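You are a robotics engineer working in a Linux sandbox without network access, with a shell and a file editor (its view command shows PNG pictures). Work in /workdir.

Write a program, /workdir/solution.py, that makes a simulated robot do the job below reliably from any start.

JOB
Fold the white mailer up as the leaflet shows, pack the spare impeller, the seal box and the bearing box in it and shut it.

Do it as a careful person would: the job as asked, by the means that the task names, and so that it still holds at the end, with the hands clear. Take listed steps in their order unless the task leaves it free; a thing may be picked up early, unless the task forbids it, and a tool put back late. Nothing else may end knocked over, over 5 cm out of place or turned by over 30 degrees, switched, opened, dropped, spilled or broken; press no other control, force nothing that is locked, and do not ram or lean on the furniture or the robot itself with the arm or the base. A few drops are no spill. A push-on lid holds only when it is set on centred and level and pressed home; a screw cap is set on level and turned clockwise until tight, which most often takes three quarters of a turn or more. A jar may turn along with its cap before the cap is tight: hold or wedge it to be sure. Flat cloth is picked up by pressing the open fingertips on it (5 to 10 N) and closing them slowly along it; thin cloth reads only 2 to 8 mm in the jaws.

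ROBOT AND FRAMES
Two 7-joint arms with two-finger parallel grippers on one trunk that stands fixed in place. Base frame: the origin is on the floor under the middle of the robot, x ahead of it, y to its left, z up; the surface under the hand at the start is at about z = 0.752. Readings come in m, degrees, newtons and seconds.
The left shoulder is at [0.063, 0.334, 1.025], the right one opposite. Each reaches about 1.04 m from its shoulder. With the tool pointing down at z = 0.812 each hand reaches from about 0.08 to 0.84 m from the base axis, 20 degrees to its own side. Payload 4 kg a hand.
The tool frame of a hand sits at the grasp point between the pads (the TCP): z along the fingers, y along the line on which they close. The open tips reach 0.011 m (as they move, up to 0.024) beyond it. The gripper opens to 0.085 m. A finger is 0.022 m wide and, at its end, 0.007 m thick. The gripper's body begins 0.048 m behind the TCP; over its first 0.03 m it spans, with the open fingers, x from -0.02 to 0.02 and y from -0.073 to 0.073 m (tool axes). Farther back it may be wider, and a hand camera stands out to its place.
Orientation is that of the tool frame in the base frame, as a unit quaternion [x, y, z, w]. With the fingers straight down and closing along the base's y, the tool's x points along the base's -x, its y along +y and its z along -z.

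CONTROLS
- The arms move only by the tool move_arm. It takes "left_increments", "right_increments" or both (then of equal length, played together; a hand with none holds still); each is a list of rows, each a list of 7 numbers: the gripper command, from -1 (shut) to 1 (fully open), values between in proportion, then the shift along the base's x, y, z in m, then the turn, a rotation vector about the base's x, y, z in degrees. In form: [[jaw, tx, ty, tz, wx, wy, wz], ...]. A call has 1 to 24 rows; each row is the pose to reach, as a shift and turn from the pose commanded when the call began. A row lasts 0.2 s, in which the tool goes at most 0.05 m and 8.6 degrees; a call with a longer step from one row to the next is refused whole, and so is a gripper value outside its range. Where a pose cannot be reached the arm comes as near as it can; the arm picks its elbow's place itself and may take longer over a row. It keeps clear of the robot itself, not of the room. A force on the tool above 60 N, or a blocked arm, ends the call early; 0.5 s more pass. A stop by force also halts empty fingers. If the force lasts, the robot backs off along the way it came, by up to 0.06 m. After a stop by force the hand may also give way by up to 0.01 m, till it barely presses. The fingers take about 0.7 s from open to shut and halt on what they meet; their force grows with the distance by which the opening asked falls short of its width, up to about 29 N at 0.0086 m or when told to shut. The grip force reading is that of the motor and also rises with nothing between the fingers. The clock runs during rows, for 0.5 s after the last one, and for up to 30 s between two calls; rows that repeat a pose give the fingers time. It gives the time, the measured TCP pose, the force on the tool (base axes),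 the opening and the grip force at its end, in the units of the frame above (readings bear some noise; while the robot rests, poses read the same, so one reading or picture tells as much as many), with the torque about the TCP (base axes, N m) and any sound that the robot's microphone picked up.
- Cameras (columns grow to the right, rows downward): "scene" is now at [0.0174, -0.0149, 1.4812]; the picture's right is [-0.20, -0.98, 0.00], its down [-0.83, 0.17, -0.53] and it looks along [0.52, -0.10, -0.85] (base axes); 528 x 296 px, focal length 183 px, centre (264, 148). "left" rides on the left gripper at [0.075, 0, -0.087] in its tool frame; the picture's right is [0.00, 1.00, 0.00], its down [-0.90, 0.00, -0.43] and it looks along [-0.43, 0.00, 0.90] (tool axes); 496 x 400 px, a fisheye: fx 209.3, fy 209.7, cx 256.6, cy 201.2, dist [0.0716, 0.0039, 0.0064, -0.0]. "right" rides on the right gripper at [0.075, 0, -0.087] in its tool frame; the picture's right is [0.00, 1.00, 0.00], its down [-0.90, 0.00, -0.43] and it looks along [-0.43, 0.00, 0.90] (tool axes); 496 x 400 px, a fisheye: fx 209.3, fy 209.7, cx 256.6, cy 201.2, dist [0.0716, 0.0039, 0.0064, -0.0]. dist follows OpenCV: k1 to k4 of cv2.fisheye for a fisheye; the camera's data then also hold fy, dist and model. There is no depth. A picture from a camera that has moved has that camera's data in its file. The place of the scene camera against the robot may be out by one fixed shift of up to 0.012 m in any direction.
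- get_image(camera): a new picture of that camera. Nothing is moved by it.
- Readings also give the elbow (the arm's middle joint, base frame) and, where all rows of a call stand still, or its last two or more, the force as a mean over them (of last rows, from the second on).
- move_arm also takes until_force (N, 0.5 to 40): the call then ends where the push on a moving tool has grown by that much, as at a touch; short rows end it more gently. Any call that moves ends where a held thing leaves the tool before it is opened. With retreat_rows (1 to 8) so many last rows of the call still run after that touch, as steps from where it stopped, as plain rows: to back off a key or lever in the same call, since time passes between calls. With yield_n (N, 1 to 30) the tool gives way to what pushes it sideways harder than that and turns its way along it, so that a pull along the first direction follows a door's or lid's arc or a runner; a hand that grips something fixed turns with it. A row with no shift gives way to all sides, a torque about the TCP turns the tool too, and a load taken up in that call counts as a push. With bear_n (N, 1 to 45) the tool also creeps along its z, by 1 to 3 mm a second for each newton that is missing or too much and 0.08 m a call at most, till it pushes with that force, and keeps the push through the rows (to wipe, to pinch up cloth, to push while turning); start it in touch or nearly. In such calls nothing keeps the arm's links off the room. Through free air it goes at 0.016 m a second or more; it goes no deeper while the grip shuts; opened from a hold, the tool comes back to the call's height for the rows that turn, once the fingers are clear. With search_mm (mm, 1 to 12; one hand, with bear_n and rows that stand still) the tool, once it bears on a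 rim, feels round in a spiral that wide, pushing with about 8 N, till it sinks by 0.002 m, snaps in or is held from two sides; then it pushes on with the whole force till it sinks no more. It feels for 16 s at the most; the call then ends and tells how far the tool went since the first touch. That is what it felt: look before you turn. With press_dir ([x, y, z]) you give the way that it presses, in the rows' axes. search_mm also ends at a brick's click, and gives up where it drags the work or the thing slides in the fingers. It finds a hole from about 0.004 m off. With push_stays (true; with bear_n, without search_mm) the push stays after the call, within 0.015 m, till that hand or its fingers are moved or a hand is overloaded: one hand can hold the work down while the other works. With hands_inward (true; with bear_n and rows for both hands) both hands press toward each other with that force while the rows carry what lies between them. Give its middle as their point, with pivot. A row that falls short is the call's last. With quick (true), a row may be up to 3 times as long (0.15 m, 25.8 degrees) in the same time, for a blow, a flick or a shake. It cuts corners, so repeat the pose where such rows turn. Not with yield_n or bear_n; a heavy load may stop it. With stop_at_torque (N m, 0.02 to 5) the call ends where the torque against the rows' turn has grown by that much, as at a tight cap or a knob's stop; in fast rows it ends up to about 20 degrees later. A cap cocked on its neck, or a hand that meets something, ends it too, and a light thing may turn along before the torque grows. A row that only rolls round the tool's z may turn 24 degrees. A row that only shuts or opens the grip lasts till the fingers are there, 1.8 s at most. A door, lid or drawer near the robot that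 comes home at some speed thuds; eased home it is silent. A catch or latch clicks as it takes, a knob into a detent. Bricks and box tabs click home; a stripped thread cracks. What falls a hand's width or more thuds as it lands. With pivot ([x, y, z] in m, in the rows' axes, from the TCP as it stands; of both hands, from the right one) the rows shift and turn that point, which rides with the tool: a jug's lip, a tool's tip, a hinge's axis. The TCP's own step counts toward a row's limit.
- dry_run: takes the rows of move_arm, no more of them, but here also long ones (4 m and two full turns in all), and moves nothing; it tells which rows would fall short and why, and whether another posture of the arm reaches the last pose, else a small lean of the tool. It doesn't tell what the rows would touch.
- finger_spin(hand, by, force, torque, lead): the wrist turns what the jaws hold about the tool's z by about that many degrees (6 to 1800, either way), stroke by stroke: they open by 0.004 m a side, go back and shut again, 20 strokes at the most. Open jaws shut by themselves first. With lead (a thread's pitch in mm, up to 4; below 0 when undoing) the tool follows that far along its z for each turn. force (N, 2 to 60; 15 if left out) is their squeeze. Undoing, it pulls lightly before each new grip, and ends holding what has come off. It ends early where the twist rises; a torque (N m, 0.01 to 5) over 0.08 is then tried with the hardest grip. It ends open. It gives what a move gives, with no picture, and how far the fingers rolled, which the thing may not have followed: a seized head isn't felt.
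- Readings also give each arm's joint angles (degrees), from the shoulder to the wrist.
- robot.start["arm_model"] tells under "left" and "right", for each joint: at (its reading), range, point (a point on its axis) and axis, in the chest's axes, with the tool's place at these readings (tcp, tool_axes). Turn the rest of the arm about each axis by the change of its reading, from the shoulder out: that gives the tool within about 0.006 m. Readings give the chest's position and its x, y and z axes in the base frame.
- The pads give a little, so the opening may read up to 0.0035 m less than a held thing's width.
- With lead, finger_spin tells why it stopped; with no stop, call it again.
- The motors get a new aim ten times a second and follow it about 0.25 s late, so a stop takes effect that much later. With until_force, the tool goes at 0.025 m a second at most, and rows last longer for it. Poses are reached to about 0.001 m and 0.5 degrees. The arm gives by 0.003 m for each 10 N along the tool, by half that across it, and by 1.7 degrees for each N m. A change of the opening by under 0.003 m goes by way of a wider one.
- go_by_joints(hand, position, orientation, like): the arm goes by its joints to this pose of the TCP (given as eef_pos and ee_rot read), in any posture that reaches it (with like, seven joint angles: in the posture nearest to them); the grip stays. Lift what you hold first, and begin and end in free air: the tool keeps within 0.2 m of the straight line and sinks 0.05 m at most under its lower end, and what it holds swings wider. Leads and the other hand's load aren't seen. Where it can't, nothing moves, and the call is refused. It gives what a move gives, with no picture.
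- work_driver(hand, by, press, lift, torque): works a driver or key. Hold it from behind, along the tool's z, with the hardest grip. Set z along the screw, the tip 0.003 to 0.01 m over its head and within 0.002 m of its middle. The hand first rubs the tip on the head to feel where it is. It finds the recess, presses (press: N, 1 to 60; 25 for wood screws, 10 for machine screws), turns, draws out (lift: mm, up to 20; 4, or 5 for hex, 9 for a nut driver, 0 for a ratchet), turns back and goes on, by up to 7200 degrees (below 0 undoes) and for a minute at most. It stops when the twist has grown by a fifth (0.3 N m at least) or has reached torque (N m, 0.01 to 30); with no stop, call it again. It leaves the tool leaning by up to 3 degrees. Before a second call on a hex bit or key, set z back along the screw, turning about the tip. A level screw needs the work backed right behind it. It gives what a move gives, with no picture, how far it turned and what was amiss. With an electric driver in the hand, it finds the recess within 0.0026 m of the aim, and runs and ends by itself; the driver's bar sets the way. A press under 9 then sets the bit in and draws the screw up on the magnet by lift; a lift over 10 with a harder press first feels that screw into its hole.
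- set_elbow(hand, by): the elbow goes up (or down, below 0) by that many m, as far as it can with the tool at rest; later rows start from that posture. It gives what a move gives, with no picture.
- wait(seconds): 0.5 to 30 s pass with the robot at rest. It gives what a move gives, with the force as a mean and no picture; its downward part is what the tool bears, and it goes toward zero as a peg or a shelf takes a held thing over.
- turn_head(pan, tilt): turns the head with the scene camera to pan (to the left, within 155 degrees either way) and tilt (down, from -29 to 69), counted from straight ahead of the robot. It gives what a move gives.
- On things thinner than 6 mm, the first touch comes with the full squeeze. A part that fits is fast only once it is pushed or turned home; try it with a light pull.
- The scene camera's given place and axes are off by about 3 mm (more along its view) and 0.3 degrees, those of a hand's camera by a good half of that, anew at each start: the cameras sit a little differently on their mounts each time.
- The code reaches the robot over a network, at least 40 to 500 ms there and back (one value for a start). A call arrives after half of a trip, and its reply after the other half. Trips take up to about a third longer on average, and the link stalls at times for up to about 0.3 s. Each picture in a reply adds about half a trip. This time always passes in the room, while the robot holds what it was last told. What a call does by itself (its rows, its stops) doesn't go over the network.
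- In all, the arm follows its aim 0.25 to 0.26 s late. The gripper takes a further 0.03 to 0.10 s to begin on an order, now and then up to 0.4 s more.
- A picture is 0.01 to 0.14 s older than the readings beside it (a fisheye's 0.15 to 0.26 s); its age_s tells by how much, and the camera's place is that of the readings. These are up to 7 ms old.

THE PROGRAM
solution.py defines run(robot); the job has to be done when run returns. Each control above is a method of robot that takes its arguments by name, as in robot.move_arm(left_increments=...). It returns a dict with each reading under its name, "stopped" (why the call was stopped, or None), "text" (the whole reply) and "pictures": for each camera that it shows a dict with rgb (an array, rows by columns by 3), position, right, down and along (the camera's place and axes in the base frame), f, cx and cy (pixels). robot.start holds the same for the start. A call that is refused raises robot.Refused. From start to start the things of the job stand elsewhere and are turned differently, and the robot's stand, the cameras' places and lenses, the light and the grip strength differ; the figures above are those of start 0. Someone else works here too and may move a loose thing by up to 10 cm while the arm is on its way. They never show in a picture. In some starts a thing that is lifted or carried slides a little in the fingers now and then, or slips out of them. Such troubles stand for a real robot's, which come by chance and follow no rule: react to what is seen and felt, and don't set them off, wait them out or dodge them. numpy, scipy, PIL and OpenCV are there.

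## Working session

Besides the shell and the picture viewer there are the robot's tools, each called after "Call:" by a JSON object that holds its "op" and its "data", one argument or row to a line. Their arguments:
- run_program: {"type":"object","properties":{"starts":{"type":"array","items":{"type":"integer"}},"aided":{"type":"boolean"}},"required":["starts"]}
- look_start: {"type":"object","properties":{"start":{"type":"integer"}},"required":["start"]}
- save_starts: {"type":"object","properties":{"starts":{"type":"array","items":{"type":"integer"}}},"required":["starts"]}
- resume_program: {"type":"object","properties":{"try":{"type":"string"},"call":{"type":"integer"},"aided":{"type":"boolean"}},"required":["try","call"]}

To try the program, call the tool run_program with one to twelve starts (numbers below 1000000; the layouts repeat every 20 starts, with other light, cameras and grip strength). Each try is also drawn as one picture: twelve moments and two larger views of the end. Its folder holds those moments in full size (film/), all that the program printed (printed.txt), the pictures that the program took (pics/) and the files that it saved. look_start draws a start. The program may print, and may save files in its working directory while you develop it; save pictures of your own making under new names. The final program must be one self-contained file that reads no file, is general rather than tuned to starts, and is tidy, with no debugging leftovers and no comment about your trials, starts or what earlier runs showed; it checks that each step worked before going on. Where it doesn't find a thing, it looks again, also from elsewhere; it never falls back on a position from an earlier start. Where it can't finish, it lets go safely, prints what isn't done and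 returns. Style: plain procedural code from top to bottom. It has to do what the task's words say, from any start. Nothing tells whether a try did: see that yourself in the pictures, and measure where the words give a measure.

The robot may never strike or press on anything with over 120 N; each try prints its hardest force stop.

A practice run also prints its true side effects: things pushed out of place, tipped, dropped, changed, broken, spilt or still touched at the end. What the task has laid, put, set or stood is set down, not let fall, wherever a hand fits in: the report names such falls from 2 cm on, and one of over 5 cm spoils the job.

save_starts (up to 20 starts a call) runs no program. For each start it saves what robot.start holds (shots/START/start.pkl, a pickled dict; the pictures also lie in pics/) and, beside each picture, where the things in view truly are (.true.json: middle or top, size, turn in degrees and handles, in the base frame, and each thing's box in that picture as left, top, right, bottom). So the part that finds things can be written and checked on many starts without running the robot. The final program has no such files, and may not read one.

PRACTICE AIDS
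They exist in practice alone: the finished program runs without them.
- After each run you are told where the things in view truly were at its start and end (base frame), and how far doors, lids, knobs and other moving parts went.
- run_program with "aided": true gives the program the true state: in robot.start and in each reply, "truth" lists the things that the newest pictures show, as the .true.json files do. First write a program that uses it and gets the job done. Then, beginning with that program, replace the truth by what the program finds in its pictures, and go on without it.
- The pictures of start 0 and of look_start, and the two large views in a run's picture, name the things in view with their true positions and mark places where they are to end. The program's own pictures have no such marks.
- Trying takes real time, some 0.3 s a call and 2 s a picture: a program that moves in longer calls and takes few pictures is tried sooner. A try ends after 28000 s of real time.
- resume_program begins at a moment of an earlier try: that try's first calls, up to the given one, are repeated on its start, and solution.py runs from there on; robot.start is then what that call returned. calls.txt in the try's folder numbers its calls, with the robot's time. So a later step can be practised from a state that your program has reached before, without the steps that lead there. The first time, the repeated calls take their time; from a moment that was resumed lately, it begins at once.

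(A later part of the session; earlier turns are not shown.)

View /tmp/all0.png

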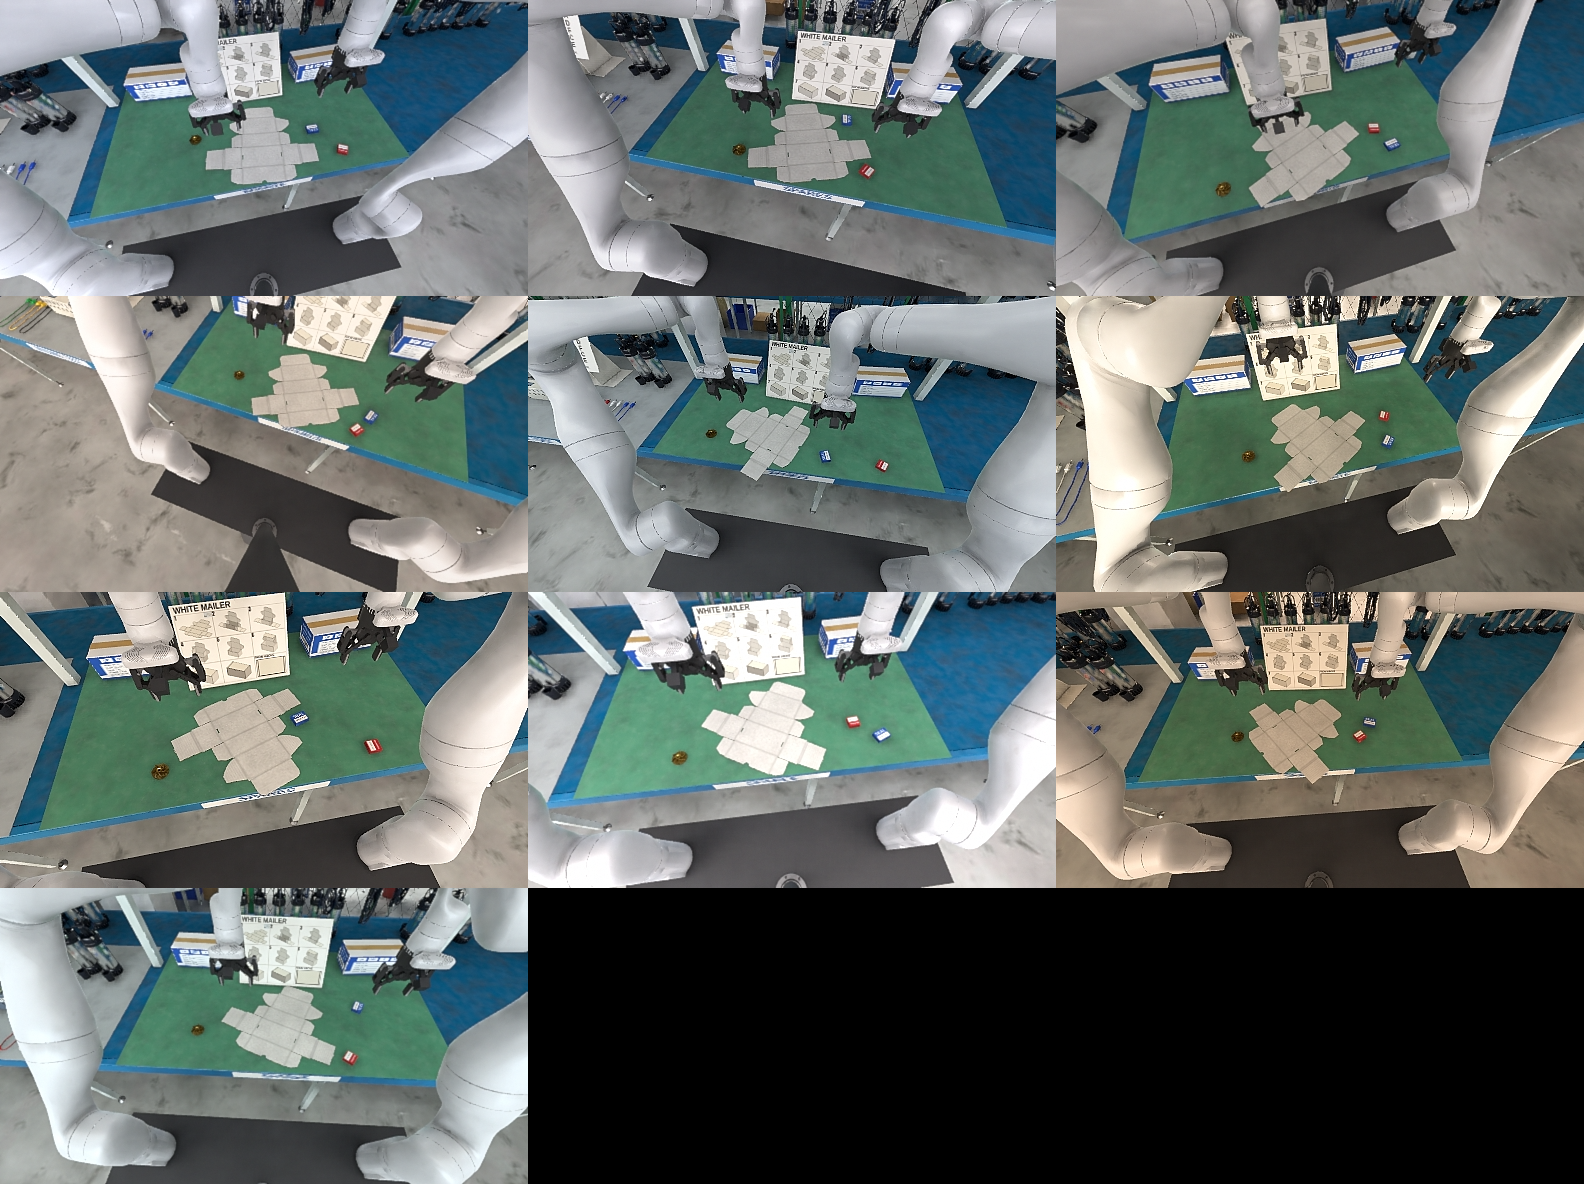

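View /tmp/all1.png

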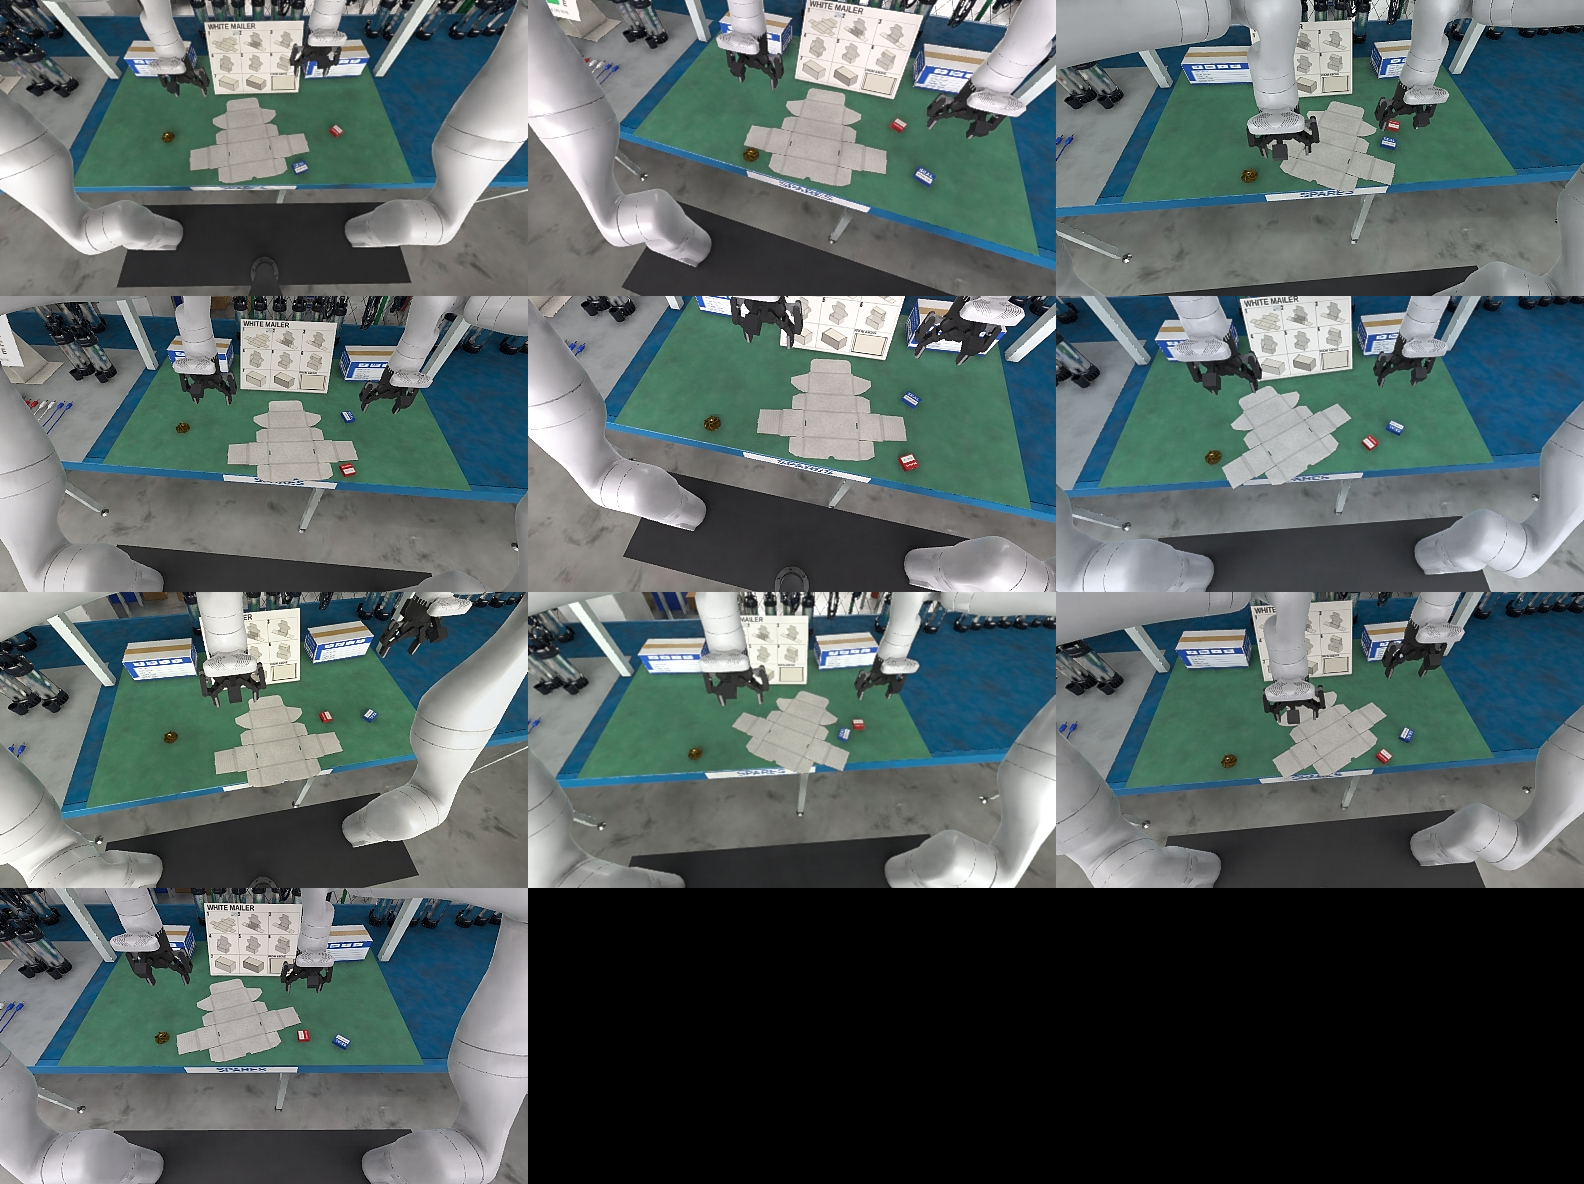

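```bash
mkdir -p /workdir/dev && cd /workdir/dev && cat > lib0.py <<'EOF'
import numpy as np, cv2, pickle, json
from scipy.spatial.transform import Rotation as Rot, Slerp
np.set_printoptions(precision=4, suppress=True, linewidth=160)
HANDS = ("left", "right")
S = {}
DOWN = Rot.from_quat([0, 1, 0, 0])

def begin(robot):
    S["robot"] = robot
    S["r"] = robot.start
    S["n"] = 0
    for h in HANDS:
        S[h] = dict(p=np.array(robot.start[h + "_eef_pos"], float), R=Rot.from_quat(robot.start[h + "_ee_rot"]),
                    g=min(1.0, robot.start[h + "_finger_gap"] / 0.0425 - 1))

def snap(cam, name=None):
    r = S["robot"].get_image(camera=cam)
    p = r["pictures"][cam]
    S["n"] += 1
    pickle.dump(dict(p, truth=r.get("truth")), open("%s_%s.pkl" % (name or "%03d" % S["n"], cam), "wb"))
    return p

def go(**kw):
    """left=(p,R,g), right=(p,R,g)"""
    v = kw.pop("v", 0.045); w = kw.pop("w", 8.0)
    tg = {h: kw.pop(h) for h in HANDS if h in kw}
    n = 1
    for h, (p, R, g) in tg.items():
        n = max(n, int(np.ceil(np.linalg.norm(np.array(p) - S[h]["p"]) / v)), int(np.ceil(np.degrees((R * S[h]["R"].inv()).magnitude()) / w)))
    path = {}
    for h, (p, R, g) in tg.items():
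        rv = (R * S[h]["R"].inv()).as_rotvec()
        path[h] = [(S[h]["p"] + (np.array(p) - S[h]["p"]) * k / n, Rot.from_rotvec(rv * k / n) * S[h]["R"], g) for k in range(1, n + 1)]
    return play(path, **kw)

def play(path, **kw):
    n = len(next(iter(path.values())))
    for i in range(0, n, 24):
        a = {}
        for h, L in path.items():
            a[h + "_increments"] = [[float(g)] + [float(x) for x in p - S[h]["p"]] + [float(x) for x in np.degrees((R * S[h]["R"].inv()).as_rotvec())] for p, R, g in L[i:i + 24]]
        r = S["robot"].move_arm(**a, **kw)
        S["r"] = r
        for h, L in path.items():
            p, R, g = L[i:i + 24][-1]
            S[h] = dict(p=np.array(p), R=R, g=g)
            if r["stopped"]:
                S[h] = dict(p=np.array(r[h + "_eef_pos"]), R=Rot.from_quat(r[h + "_ee_rot"]), g=g)
        if r["stopped"]:
            print("STOP", r["stopped"]); break
    return r
EOF
cat > e1.py <<'EOF'
def run(robot):
    begin(robot)
    print(dir(robot))
    r = go(right=([0.45,-0.45,1.05], DOWN, 1))
    print(r["text"]); print(r.keys(), r["pictures"].keys())
    print(json.dumps(r.get("truth"))[:500])
    Ry = lambda a: Rot.from_euler("y", a, degrees=True)
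    r = go(left=([0.70,-0.08,1.0], Ry(-25)*DOWN, 1))
    print(r["text"])
    snap("left","leaf1"); snap("scene","leaf1")
    for k,(y,z) in enumerate([(-0.08,0.95),(0.0,0.95),(-0.16,0.95),(-0.08,0.87),(0,0.87),(-0.16,0.87)]):
        r = go(left=([0.78,y,z], Ry(-30)*DOWN, 1))
        snap("left","leafb%d"%k)
    r = go(left=([0.6,-0.08,0.95], DOWN, 1))
    for k,(x,y) in enumerate([(0.62,-0.1),(0.5,-0.09),(0.4,-0.08),(0.45,0.05),(0.42,-0.22)]):
        r = go(left=([x,y,0.85], Ry(15)*DOWN, 1))
        snap("left","blank%d"%k)
    snap("scene","end")
EOF
cat lib0.py e1.py > ../solution.py
```

```text
(no output)
```

Call:
{"op": "run_program", "data": {
  "starts": [0],
  "aided": true
}}

```text
start 0: the program ran to its end; ended at 34 s after 28 calls; force stops 0; side effects: none; picture: runs/002_start0/film.png
truly, at the start (base frame, m): white mailer middle [0.416, -0.087, 0.753], turned -97.0 degrees; spare impeller middle [0.565, 0.207, 0.76], turned -132.0 degrees; white mailer inside top [0.42, -0.088, 0.755], turned -97.0 degrees; seal box middle [0.512, -0.355, 0.76], turned 89.0 degrees; bearing box middle [0.373, -0.45, 0.76], turned 63.0 degrees; white mailer left front ear middle [0.342, 0.035, 0.753], turned to -0.0 degrees (shut 90.0, open 0.0); white mailer left outer wall middle [0.431, 0.043, 0.753], turned to -0.0 degrees (shut 90.0, open 0.0); white mailer left wall top middle [0.435, 0.084, 0.753], turned to 0.0 degrees (shut 90.0, open 0.0); white mailer left inner wall middle [0.44, 0.123, 0.753], turned to 0.0 degrees (shut 90.0, open 0.0); white mailer front wall middle [0.328, -0.077, 0.753], turned to -0.0 degrees (shut 90.0, open 0.0); white mailer right inner wall middle [0.392, -0.297, 0.753], turned to 0.0 degrees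 (shut 90.0, open 0.0); white mailer left back ear middle [0.516, 0.015, 0.753], turned to 0.0 degrees (shut 90.0, open 0.0); white mailer right wall top middle [0.396, -0.258, 0.753], turned to 0.0 degrees (shut 90.0, open 0.0); white mailer right outer wall middle [0.401, -0.217, 0.753], turned to -0.0 degrees (shut 90.0, open 0.0); white mailer right back ear middle [0.49, -0.209, 0.753], turned to 0.0 degrees (shut 90.0, open 0.0); white mailer back wall middle [0.504, -0.097, 0.753], turned to -0.0 degrees (shut 90.0, open 0.0)
truly, at the end (base frame, m): white mailer middle [0.416, -0.087, 0.753], turned -97.0 degrees; spare impeller middle [0.565, 0.207, 0.76], turned -132.0 degrees; white mailer inside top [0.42, -0.088, 0.755], turned -97.0 degrees; seal box middle [0.512, -0.355, 0.76], turned 89.0 degrees; bearing box middle [0.373, -0.45, 0.76], turned 63.0 degrees; white mailer right outer wall middle [0.401, -0.217, 0.753], turned to -0.0 degrees (shut 90.0, open 0.0); white mailer right back ear middle [0.49, -0.209, 0.753], turned to 0.0 degrees (shut 90.0, open 0.0); white mailer right wall top middle [0.396, -0.258, 0.753], turned to 0.0 degrees (shut 90.0, open 0.0); white mailer right front ear middle [0.316, -0.189, 0.753], turned to -0.0 degrees (shut 90.0, open 0.0); white mailer back wall middle [0.504, -0.097, 0.753], turned to -0.0 degrees (shut 90.0, open 0.0); white mailer front wall middle [0.328, -0.077, 0.753], turned to -0.0 degrees (shut 90.0, open 0.0); white mailer right inner wall middle [0.392, -0.297, 0.753], turned to 0.0 degrees (shut 90.0, open 0.0); white mailer right lid wing middle [0.577, -0.216, 0.753], turned to 0.0 degrees (shut 90.0, open 0.0); white mailer lid middle [0.591, -0.107, 0.753], turned to -0.0 degrees (shut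 90.0, open 0.0); white mailer left back ear middle [0.516, 0.015, 0.753], turned to 0.0 degrees (shut 90.0, open 0.0); white mailer left outer wall middle [0.431, 0.043, 0.753], turned to -0.0 degrees (shut 90.0, open 0.0)
truly, parts that move: white mailer left front ear turns from 90 (shut) to 0 (open) degrees: -0 at the start, -0 to -0 on the way, -0 at the end; white mailer left outer wall turns from 90 (shut) to 0 (open) degrees: -0 at the start, -0 to -0 on the way, -0 at the end; white mailer left wall top turns from 90 (shut) to 0 (open) degrees: 0 at the start, 0 to 0 on the way, 0 at the end; white mailer left inner wall turns from 90 (shut) to 0 (open) degrees: 0 at the start, 0 to 0 on the way, 0 at the end; white mailer front wall turns from 90 (shut) to 0 (open) degrees: -0 at the start, -0 to -0 on the way, -0 at the end; white mailer right inner wall turns from 90 (shut) to 0 (open) degrees: 0 at the start, 0 to 0 on the way, 0 at the end; white mailer left back ear turns from 90 (shut) to 0 (open) degrees: 0 at the start, 0 to 0 on the way, 0 at the end; white mailer right wall top turns from 90 (shut) to 0 (open) degrees: 0 at the start, 0 to 0 on the way, 0 at the end
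, 0.0]
left_ft_force: [0.6, -0.1, 0.4]
left_wrist_torque: [-0.03, 0.03, 0.0]
left_finger_gap: 0.0852
left_gripper_force: 0.0
left_joint angles: [38.9, 17.4, -5.2, 87.3, 1.6, 75.4, 135.7]
left_elbow: [0.1609, 0.2575, 1.4248]
right_eef_pos: [0.4501, -0.4489, 1.0503]
right_ee_rot: [0.0, 1.0, 0.003, 0.0]
right_ft_force: [-0.8, 0.4, 0.4]
right_wrist_torque: [-0.02, 0.0, 0.01]
right_finger_gap: 0.0852
right_gripper_force: 0.1
right_joint angles: [110.6, -43.4, 83.5, 90.9, 43.0, 93.7, 154.0]
right_elbow: [0.1723, -0.5921, 1.3343]
right joints allow a turn about the tool's z of: [360.0, -40.0]
chest position: [0.0, 0.0, 1.0247]
chest axes: [[1.0, 0.0, 0.0], [0.0, 1.0, 0.0], [0.0, 0.0, 1.0]]
head pan, tilt: [-11.5, 58.3]
dict_keys(['stopped', 'text', 't', 'left_eef_pos', 'left_ee_rot', 'left_ft_force', 'left_wrist_torque', 'left_finger_gap', 'left_gripper_force', 'left_joint angles', 'left_elbow', 'right_eef_pos', 'right_ee_rot', 'right_ft_force', 'right_wrist_torque', 'right_finger_gap', 'right_gripper_force', 'right_joint angles', 'right_elbow', "right joints allow a turn about the tool's z of", 'chest position', 'chest axes', 'head pan, tilt', 'truth', 'pictures']) dict_keys([])
[{"name": "white mailer", "centre": [0.416, -0.087, 0.753], "size": [0.186, 0.103, 0.003], "yaw": -97.0, "tilt": 0, "foot_top_z": [0.752, 0.755]}, {"name": "spare impeller", "centre": [0.565, 0.207, 0.76], "size": [0.056, 0.056, 0.016], "yaw": -132.0, "tilt": 0, "foot_top_z": [0.752, 0.768]}, {"name": "white mailer inside", "top": [0.42, -0.088, 0.755], "size": [0.142, 0.076], "yaw": -97.0}, {"name": "seal box", "centre": [0.512, -0.355, 0.76], "size": [0.056, 0.042, 0.016], "yaw": 89.0, "tilt":
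t: 3.8
left_eef_pos: [0.7017, -0.0816, 0.9997]
left_ee_rot: [0.001, 0.977, 0.001, 0.214]
left_ft_force: [0.2, 1.1, -0.4]
left_wrist_torque: [0.0, 0.04, -0.01]
left_finger_gap: 0.0852
left_gripper_force: 0.2
left_joint angles: [39.0, 54.7, 1.1, 32.9, 14.9, 73.2, 139.8]
left_elbow: [0.3319, 0.1159, 1.2706]
right_eef_pos: [0.45, -0.4488, 1.0503]
right_ee_rot: [0.0, 1.0, 0.0, 0.001]
right_ft_force: [1.1, 0.2, 0.2]
right_wrist_torque: [0.03, 0.03, 0.0]
right_finger_gap: 0.0852
right_gripper_force: 0.1
right_joint angles: [110.6, -43.3, 83.5, 91.1, 43.1, 93.5, 153.8]
right_elbow: [0.168, -0.5884, 1.335]
left joints allow a turn about the tool's z of: [40.0, -330.0]
chest position: [0.0001, 0.0, 1.0247]
chest axes: [[1.0, 0.0, -0.0001], [0.0, 1.0, 0.0], [0.0001, 0.0, 1.0]]
head pan, tilt: [-11.5, 58.3]
```

```bash
cd /workdir; ls runs/002_start0 runs/002_start0/*/; head -c 1500 runs/002_start0/printed.txt; cat runs/002_start0/calls.txt | cut -c1-200 | head; cat > dev/mont.py <<'EOF'
import sys, pickle, glob
from PIL import Image, ImageDraw
def load(f):
    return Image.fromarray(pickle.load(open(f,'rb'))['rgb']) if f.endswith('pkl') else Image.open(f).convert('RGB')
out, cols, sc = sys.argv[1], int(sys.argv[2]), float(sys.argv[3])
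fs = sys.argv[4:]
ims=[load(f) for f in fs]
ims=[i.resize((int(i.width*sc),int(i.height*sc)),Image.LANCZOS) for i in ims]
w=max(i.width for i in ims); h=max(i.height for i in ims)
W=Image.new('RGB',(w*min(cols,len(ims)),h*((len(ims)+cols-1)//cols)))
for k,i in enumerate(ims):
    ImageDraw.Draw(i).text((3,3),fs[k].split('/')[-1],fill=(255,255,0))
    W.paste(i,((k%cols)*w,(k//cols)*h))
W.save(out)
EOF
python3 dev/mont.py /tmp/m.png 3 1.2 runs/002_start0/leaf*left.pkl
```

```text
runs/002_start0:
blank0_left.pkl
blank1_left.pkl
blank2_left.pkl
blank3_left.pkl
blank4_left.pkl
calls.txt
end_scene.pkl
film
film.png
leaf1_left.pkl
leaf1_scene.pkl
leafb0_left.pkl
leafb1_left.pkl
leafb2_left.pkl
leafb3_left.pkl
leafb4_left.pkl
leafb5_left.pkl
pics
printed.txt
solution.py

runs/002_start0/film/:
00_0s.png
01_5s.png
02_5s.png
03_12s.png
04_18s.png
05_18s.png
06_25s.png
07_25s.png
08_33s.png
09_33s.png
10_33s.png
11_34s.png

runs/002_start0/pics/:
000_left.json
000_left.png
000_right.json
000_right.png
000_scene.json
000_scene.png
003_left.json
003_left.png
004_scene.json
004_scene.png
006_left.json
006_left.png
008_left.json
008_left.png
011_left.json
011_left.png
013_left.json
013_left.png
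015_left.json
015_left.png
018_left.json
018_left.png
021_left.json
021_left.png
024_left.json
024_left.png
026_left.json
026_left.png
028_left.json
028_left.png
031_left.json
031_left.png
032_scene.json
032_scene.png
['Refused', '__class__', '__delattr__', '__dict__', '__dir__', '__doc__', '__eq__', '__firstlineno__', '__format__', '__ge__', '__getattr__', '__getattribute__', '__getstate__', '__gt__', '__hash__', '__init__', '__init_subclass__', '__le__', '__lt__', '__module__', '__ne__', '__new__', '__reduce__', '__reduce_ex__', '__repr__', '__setattr__', '__sizeof__', '__static_attributes__', '__str__', '__subclasshook__', '__weakref__', '_answer', '_n', 'start']
t: 1.4
left_eef_pos: [0.3744, 0.0387, 1.038]
left_ee_rot: [0.0, 1.0, 0.0, 0.0]
left_ft_force: [0.6, -0.1, 0.4]
left_wrist_torque: [-0.03, 0.03, 0.0]
left_finger_gap: 0.0852
left_gripper_force: 0.0
left_joint angles: [38.9, 17.4, -5.2, 87.3, 1.6, 75.4, 135.7]
left_elbow: [0.1609, 0.2575, 1.4248]
right_eef_pos: [0.4501, -0.4489, 1.0503]
right_ee_rot: [0.0, 1.0, 0.003, 0.0]
right_ft_force: [-0.8, 0.4, 0.4]
right_wrist_torque: [-0.02, 0.0, 0.01]
right_finger_gap: 0.0852
right_gripper_force: 0.1
right_joint angles: [110.6, -43.4, 83.5, 90.9, 43.0, 93.7, 154.0]
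right_elbow: [0.1723, -0.5921, 1.3343]
right joints allow a turn about the tool's z of: [360.0, -40.0]
chest position: [0.0, 0.0, 1.0247]
chest axes: [[1.0, 0.0, 0.0], [0.0, 1.0, 0.0], [0.0, 0.0, 1.0]]
head pan, tilt: [-11.5, 58.3]
dict_keys(['stopped', 'text', 't', 'left_eef_pos', 'left_ee_rot', 'left_ft_force', 'left_wrist_torque', 'left_finger_gap', 'left_gripper_force', 'left_joint angles', 'left_elbow', 'right_eef_pos', 'right_ee_rot', 'right_ft_force', 'right_wrist_torqu1 1.4 s move_arm
2 3.8 s move_arm
3 4.1 s get_image
4 4.6 s get_image
5 6.3 s move_arm
6 6.6 s get_image
7 8.2 s move_arm
8 8.5 s get_image
9 11.6 s move_arm
10 11.9 s get_image
```

View /tmp/m.png

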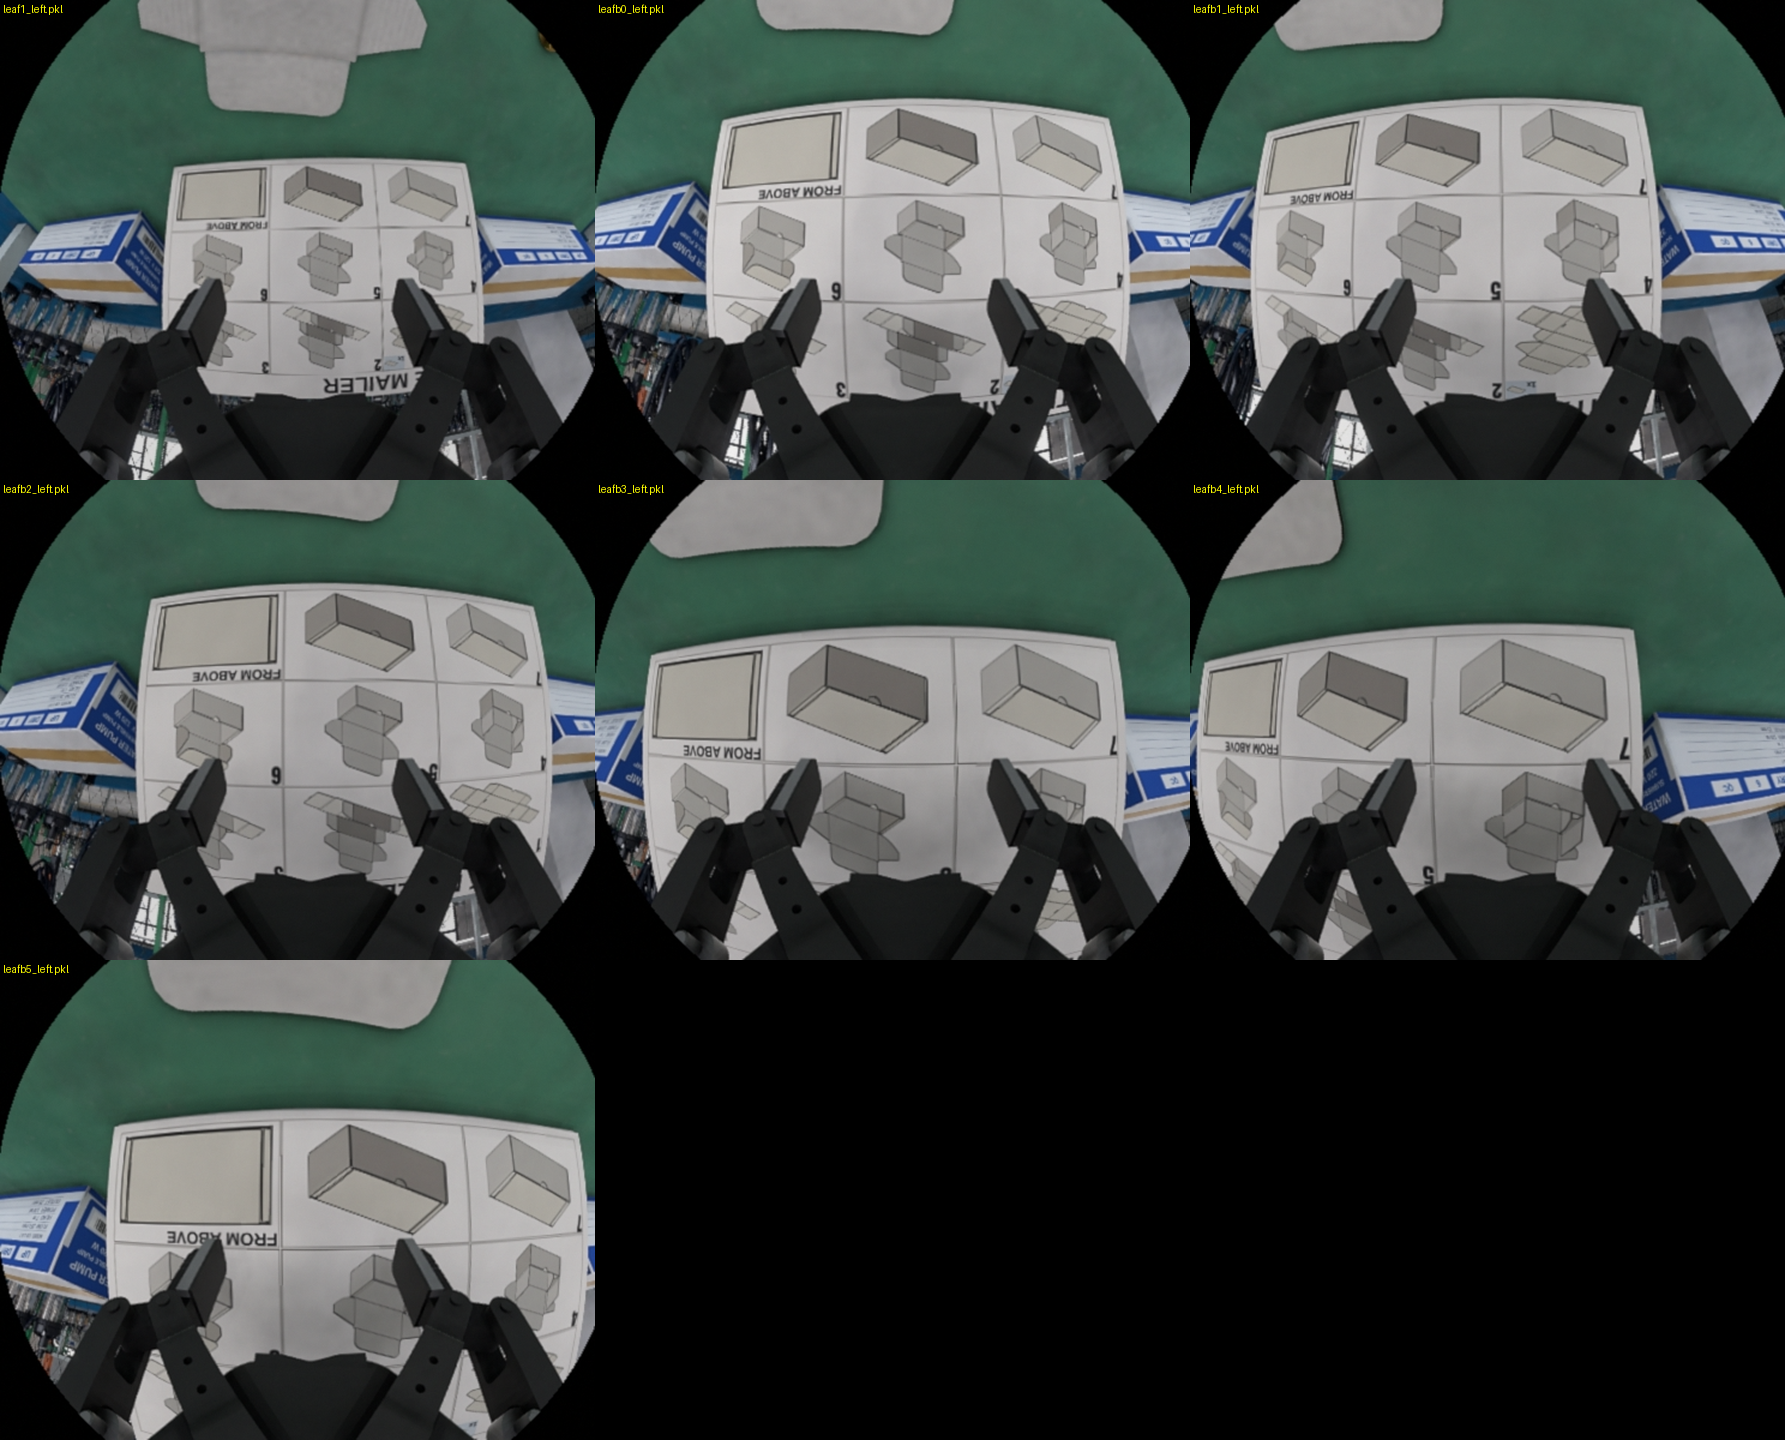

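```bash
cd /workdir; python3 -c "
import pickle
from PIL import Image
W=Image.new('RGB',(1600,1400))
for k,f in enumerate(['leafb0','leafb1']):
    im=Image.fromarray(pickle.load(open(f'runs/002_start0/{f}_left.pkl','rb'))['rgb']).rotate(180)
    W.paste(im.crop((60,50,460,240)).resize((1470,700),Image.LANCZOS),(0,700*k))
W.save('/tmp/m.png')
"; python3 dev/mont.py /tmp/m2.png 3 1.2 runs/002_start0/blank*left.pkl
```

```text
(no output)
```

View /tmp/m.png

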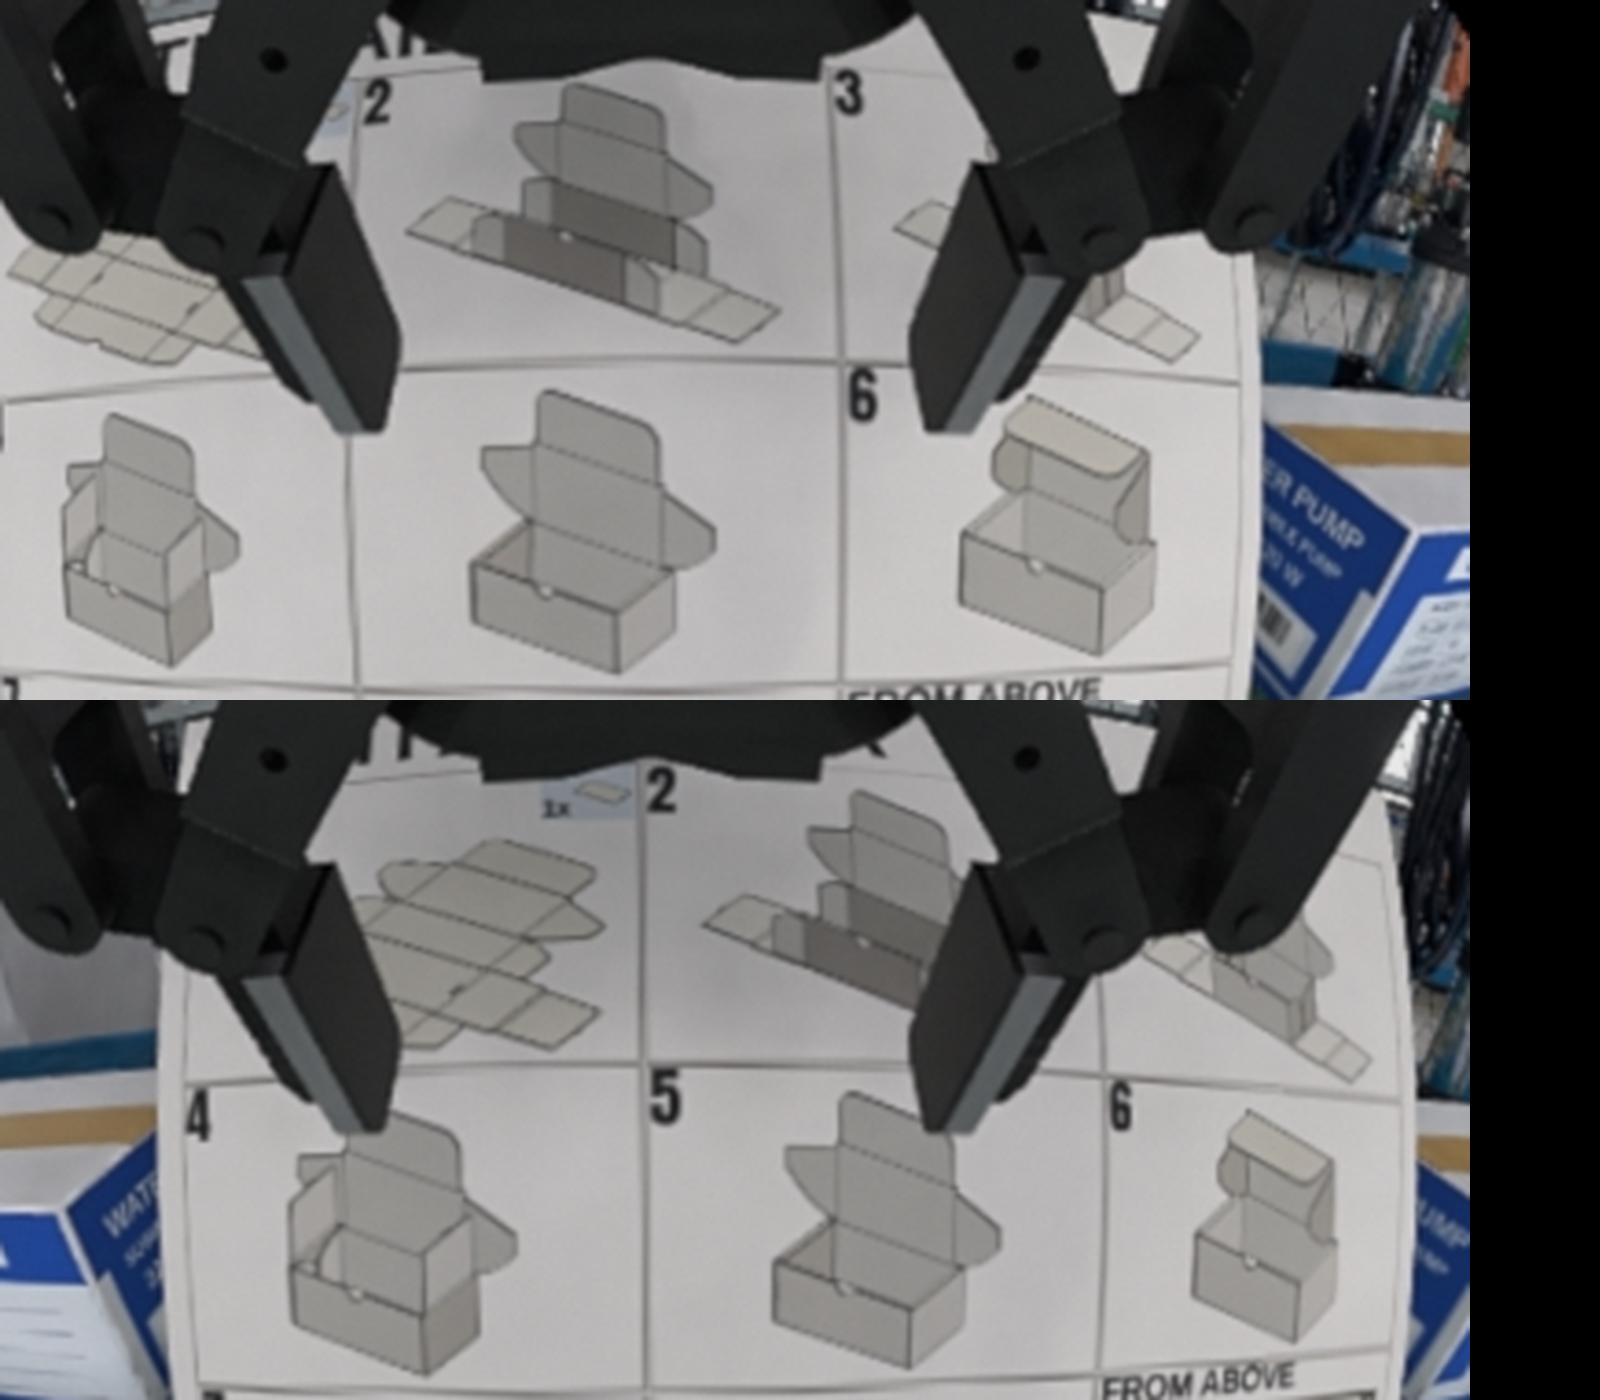

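View /workdir/runs/002_start0/film.png

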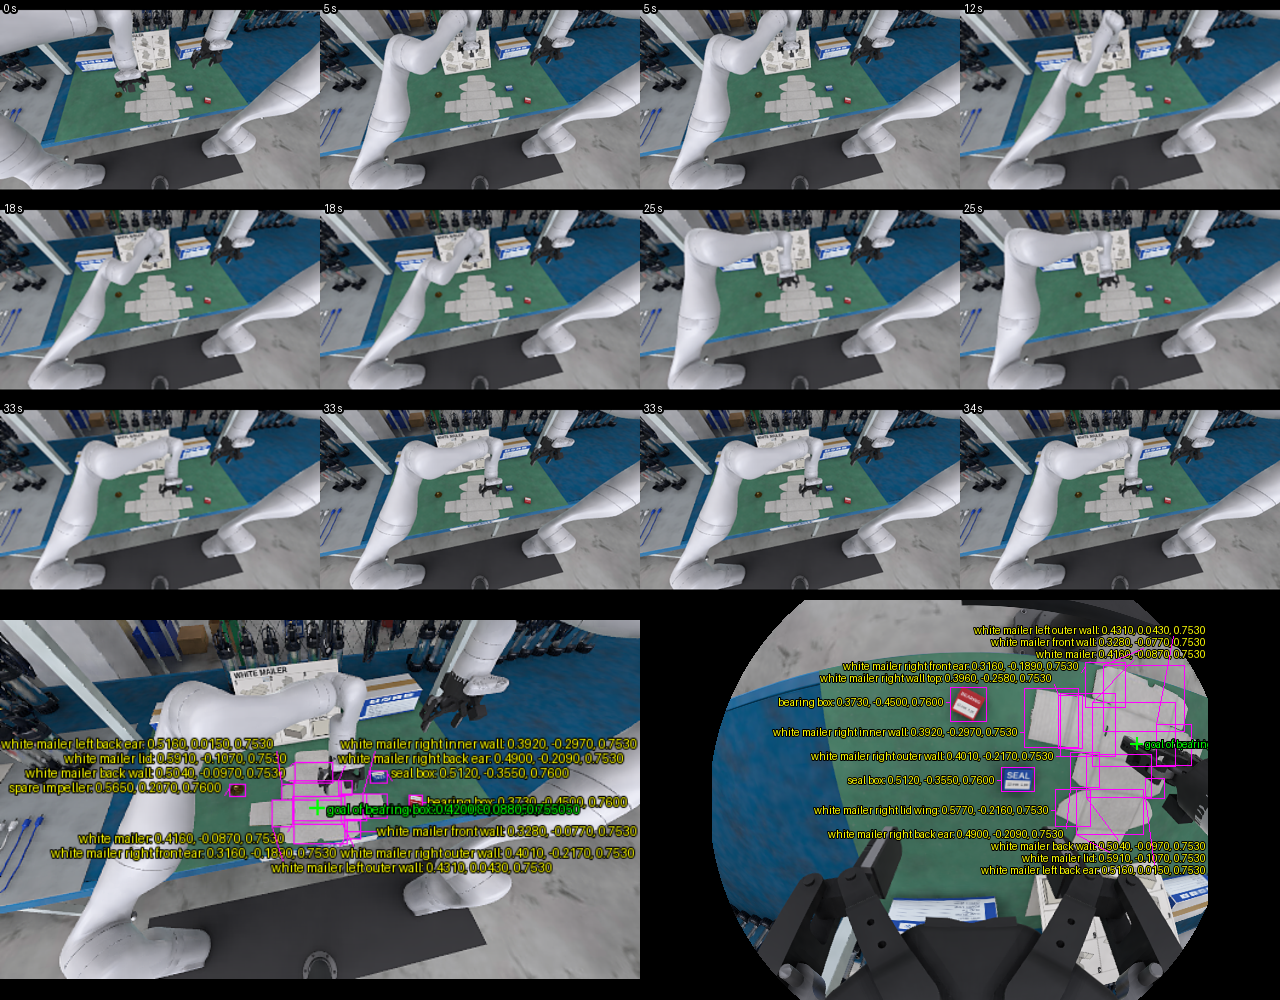

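```bash
cd /workdir; cat > dev/cam.py <<'EOF'
import numpy as np, cv2, pickle
def project(pic, P):
    d = np.asarray(P, float) - pic["position"]
    x, y, z = d @ pic["right"], d @ pic["down"], d @ pic["along"]
    if "dist" in pic:
        r = np.hypot(x, y) + 1e-9
        t = np.arctan2(r, z)
        k = pic["dist"]
        td = t * (1 + k[0] * t**2 + k[1] * t**4 + k[2] * t**6 + k[3] * t**8)
        return np.stack([pic["cx"] + pic["f"] * td * x / r, pic["cy"] + pic["fy"] * td * y / r], -1)
    z = np.maximum(z, 1e-6)
    return np.stack([pic["cx"] + pic["f"] * x / z, pic["cy"] + pic["f"] * y / z], -1)
def ortho(pic, c, yaw, z, u0,u1,v0,v1,res):
    a=np.radians(yaw); U=np.array([np.cos(a),np.sin(a),0]); V=np.array([-np.sin(a),np.cos(a),0])
    uu,vv=np.meshgrid(np.arange(u0,u1,res),np.arange(v1,v0,-res))
    P=np.array([c[0],c[1],z])+uu[...,None]*U+vv[...,None]*V
    q=project(pic,P).astype(np.float32)
    return cv2.remap(pic["rgb"],q[...,0],q[...,1],cv2.INTER_CUBIC)
EOF
cat > /tmp/a.py <<'EOF'
import sys; sys.path.insert(0,'/workdir/dev')
from cam import *
res=0.0004
out=None
for k,(u0,u1,v0,v1) in enumerate([(-.27,.27,.18,.32),(-.27,.27,.055,.18),(-.27,.27,-.14,.055),(-.27,-.12,-.06,.06),(.12,.27,-.06,.06)]):
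    p=pickle.load(open(f'/workdir/runs/002_start0/blank{k}_left.pkl','rb'))
    o=ortho(p,[.416,-.087],-96.6,.755,-.27,.27,-.14,.32,res)
    uu,vv=np.meshgrid(np.arange(-.27,.27,res),np.arange(.32,-.14,-res))
    m=(uu>=u0)&(uu<u1)&(vv>=v0)&(vv<v1)
    if out is None: out=np.zeros_like(o)
    out[m]=o[m]
    print(p['position'],p['along'])
out=np.clip(out*1.4,0,255).astype(np.uint8)
for u in np.arange(-.25,.26,.05):
    x=int((u+.27)/res); cv2.line(out,(x,0),(x,15),(255,0,0)); cv2.putText(out,'%d'%round(u*1000),(x,30),0,.5,(255,255,0))
for v in np.arange(-.1,.31,.05):
    y=int((.32-v)/res); cv2.line(out,(0,y),(15,y),(255,0,0)); cv2.putText(out,'%d'%round(v*1000),(20,y),0,.5,(255,255,0))
cv2.imwrite('/tmp/m.png',out[...,::-1])
names={}
for k in range(5):
    for t in pickle.load(open(f'/workdir/runs/002_start0/blank{k}_left.pkl','rb'))['truth']: names[t['name']]=t
import json,glob
for f in glob.glob('/workdir/runs/002_start0/leaf*pkl'):
    for t in pickle.load(open(f,'rb'))['truth']: names[t['name']]=t
a=np.radians(-96.6); R=np.array([[np.cos(a),np.sin(a),0],[-np.sin(a),np.cos(a),0],[0,0,1]])
np.set_printoptions(precision=1,suppress=True)
for n,t in names.items():
    if 'moves' in t: print(n,R@(np.array(t['centre'])-[.416,-.087,.752])*1000,R@(np.array(t['pivot'])-[.416,-.087,.752])*1000,R@t['axis'],t['shut_open'],[R@(np.array(h)-[.416,-.087,.752])*1000 for h in t.get('handles',[])])
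    else: print(t)
EOF
python3 /tmp/a.py
```

```text
[ 0.5588 -0.0448  0.9669] [ 0.2409 -0.0066 -0.9705]
[ 0.44   -0.0355  0.9675] [ 0.2398 -0.0056 -0.9708]
[ 0.3398 -0.0248  0.9687] [ 0.2402 -0.0058 -0.9707]
[0.3897 0.107  0.9681] [ 0.2395 -0.0061 -0.9708]
[ 0.357  -0.1646  0.969 ] [ 0.2391 -0.0058 -0.971 ]
{'name': 'white mailer', 'centre': [0.416, -0.087, 0.753], 'size': [0.186, 0.103, 0.003], 'yaw': -97.0, 'tilt': 0, 'foot_top_z': [0.752, 0.755]}
{'name': 'spare impeller', 'centre': [0.565, 0.207, 0.76], 'size': [0.056, 0.056, 0.016], 'yaw': -132.0, 'tilt': 0, 'foot_top_z': [0.752, 0.768]}
{'name': 'white mailer inside', 'top': [0.42, -0.088, 0.755], 'size': [0.142, 0.076], 'yaw': -97.0}
{'name': 'seal box', 'centre': [0.512, -0.355, 0.76], 'size': [0.056, 0.042, 0.016], 'yaw': 89.0, 'tilt': 0, 'foot_top_z': [0.752, 0.768]}
{'name': 'bearing box', 'centre': [0.373, -0.45, 0.76], 'size': [0.044, 0.044, 0.016], 'yaw': 63.0, 'tilt': 0, 'foot_top_z': [0.752, 0.768]}
white mailer left lid wing [-109.8  174.5    1. ] [-81.6 174.8   1. ] [-0.  1.  0.] [90.0, 0.0] [array([-140.1,  184.1,    1. ])]
white mailer lid [ -0.2 176.1   1. ] [ -0.5 125.8   1. ] [1. 0. 0.] [90.0, 0.0] []
white mailer tuck flap [  0.1 259.7   1. ] [  0.1 225.5   1. ] [1. 0. 0.] [90.0, 0.0] [array([  0.1, 285.9,   1. ])]
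white mailer left back ear [-112.8   87.6    1. ] [-89.9  89.3   1. ] [-0.  1.  0.] [90.0, 0.0] [array([-129.5,   83.7,    1. ])]
white mailer back wall [-0.2 88.6  1. ] [ 0.1 51.4  1. ] [1. 0. 0.] [90.0, 0.0] []
white mailer right lid wing [109.6 174.8   1. ] [ 81.5 174.5   1. ] [ 0. -1.  0.] [90.0, 0.0] [array([139.7, 184.3,   1. ])]
white mailer left outer wall [-130.9   -0.     1. ] [-93.5  -0.8   1. ] [-0.  1.  0.] [90.0, 0.0] []
white mailer right back ear [112.7  87.5   1. ] [90.3 90.   1. ] [ 0. -1.  0.] [90.0, 0.0] [array([129.3,  83.4,   1. ])]
white mailer left wall top [-172.1   -0.8    1. ] [-168.1   -0.3    1. ] [-0.  1.  0.] [90.0, 0.0] []
{'name': 'leaflet', 'centre': [0.87, -0.061, 0.885], 'size': [0.42, 0.193, 0.265], 'yaw': -89.0, 'tilt': 0, 'foot_top_z': [0.752, 1.017]}
white mailer left inner wall [-211.4   -0.3    1. ] [-175.1   -0.1    1. ] [-0.  1.  0.] [90.0, 0.0] [array([-241.5,   -0.8,    1. ])]
white mailer left front ear [-112.7  -87.5    1. ] [-90.3 -90.    1. ] [-0.  1.  0.] [90.0, 0.0] [array([-129.2,  -84.4,    1. ])]
white mailer front wall [  0.2 -88.6   1. ] [ -0.1 -51.4   1. ] [-1. -0.  0.] [90.0, 0.0] []
white mailer right front ear [112.8 -87.6   1. ] [ 90.  -90.3   1. ] [ 0. -1.  0.] [90.0, 0.0] [array([129.5, -83.7,   1. ])]
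white mailer right outer wall [130.9   0.    1. ] [93.6 -0.2  1. ] [ 0. -1.  0.] [90.0, 0.0] []
white mailer right inner wall [211.4   0.3   1. ] [175.1   0.1   1. ] [ 0. -1.  0.] [90.0, 0.0] [array([241.6,  -0.2,   1. ])]
white mailer right wall top [172.2  -0.2   1. ] [168.1   0.3   1. ] [ 0. -1.  0.] [90.0, 0.0] []
{'name': 'cable hank', 'centre': [1.02, -0.25, 1.135], 'size': [0.056, 0.068, 0.319], 'yaw': 90.0, 'tilt': 0, 'foot_top_z': [0.976, 1.295]}
```

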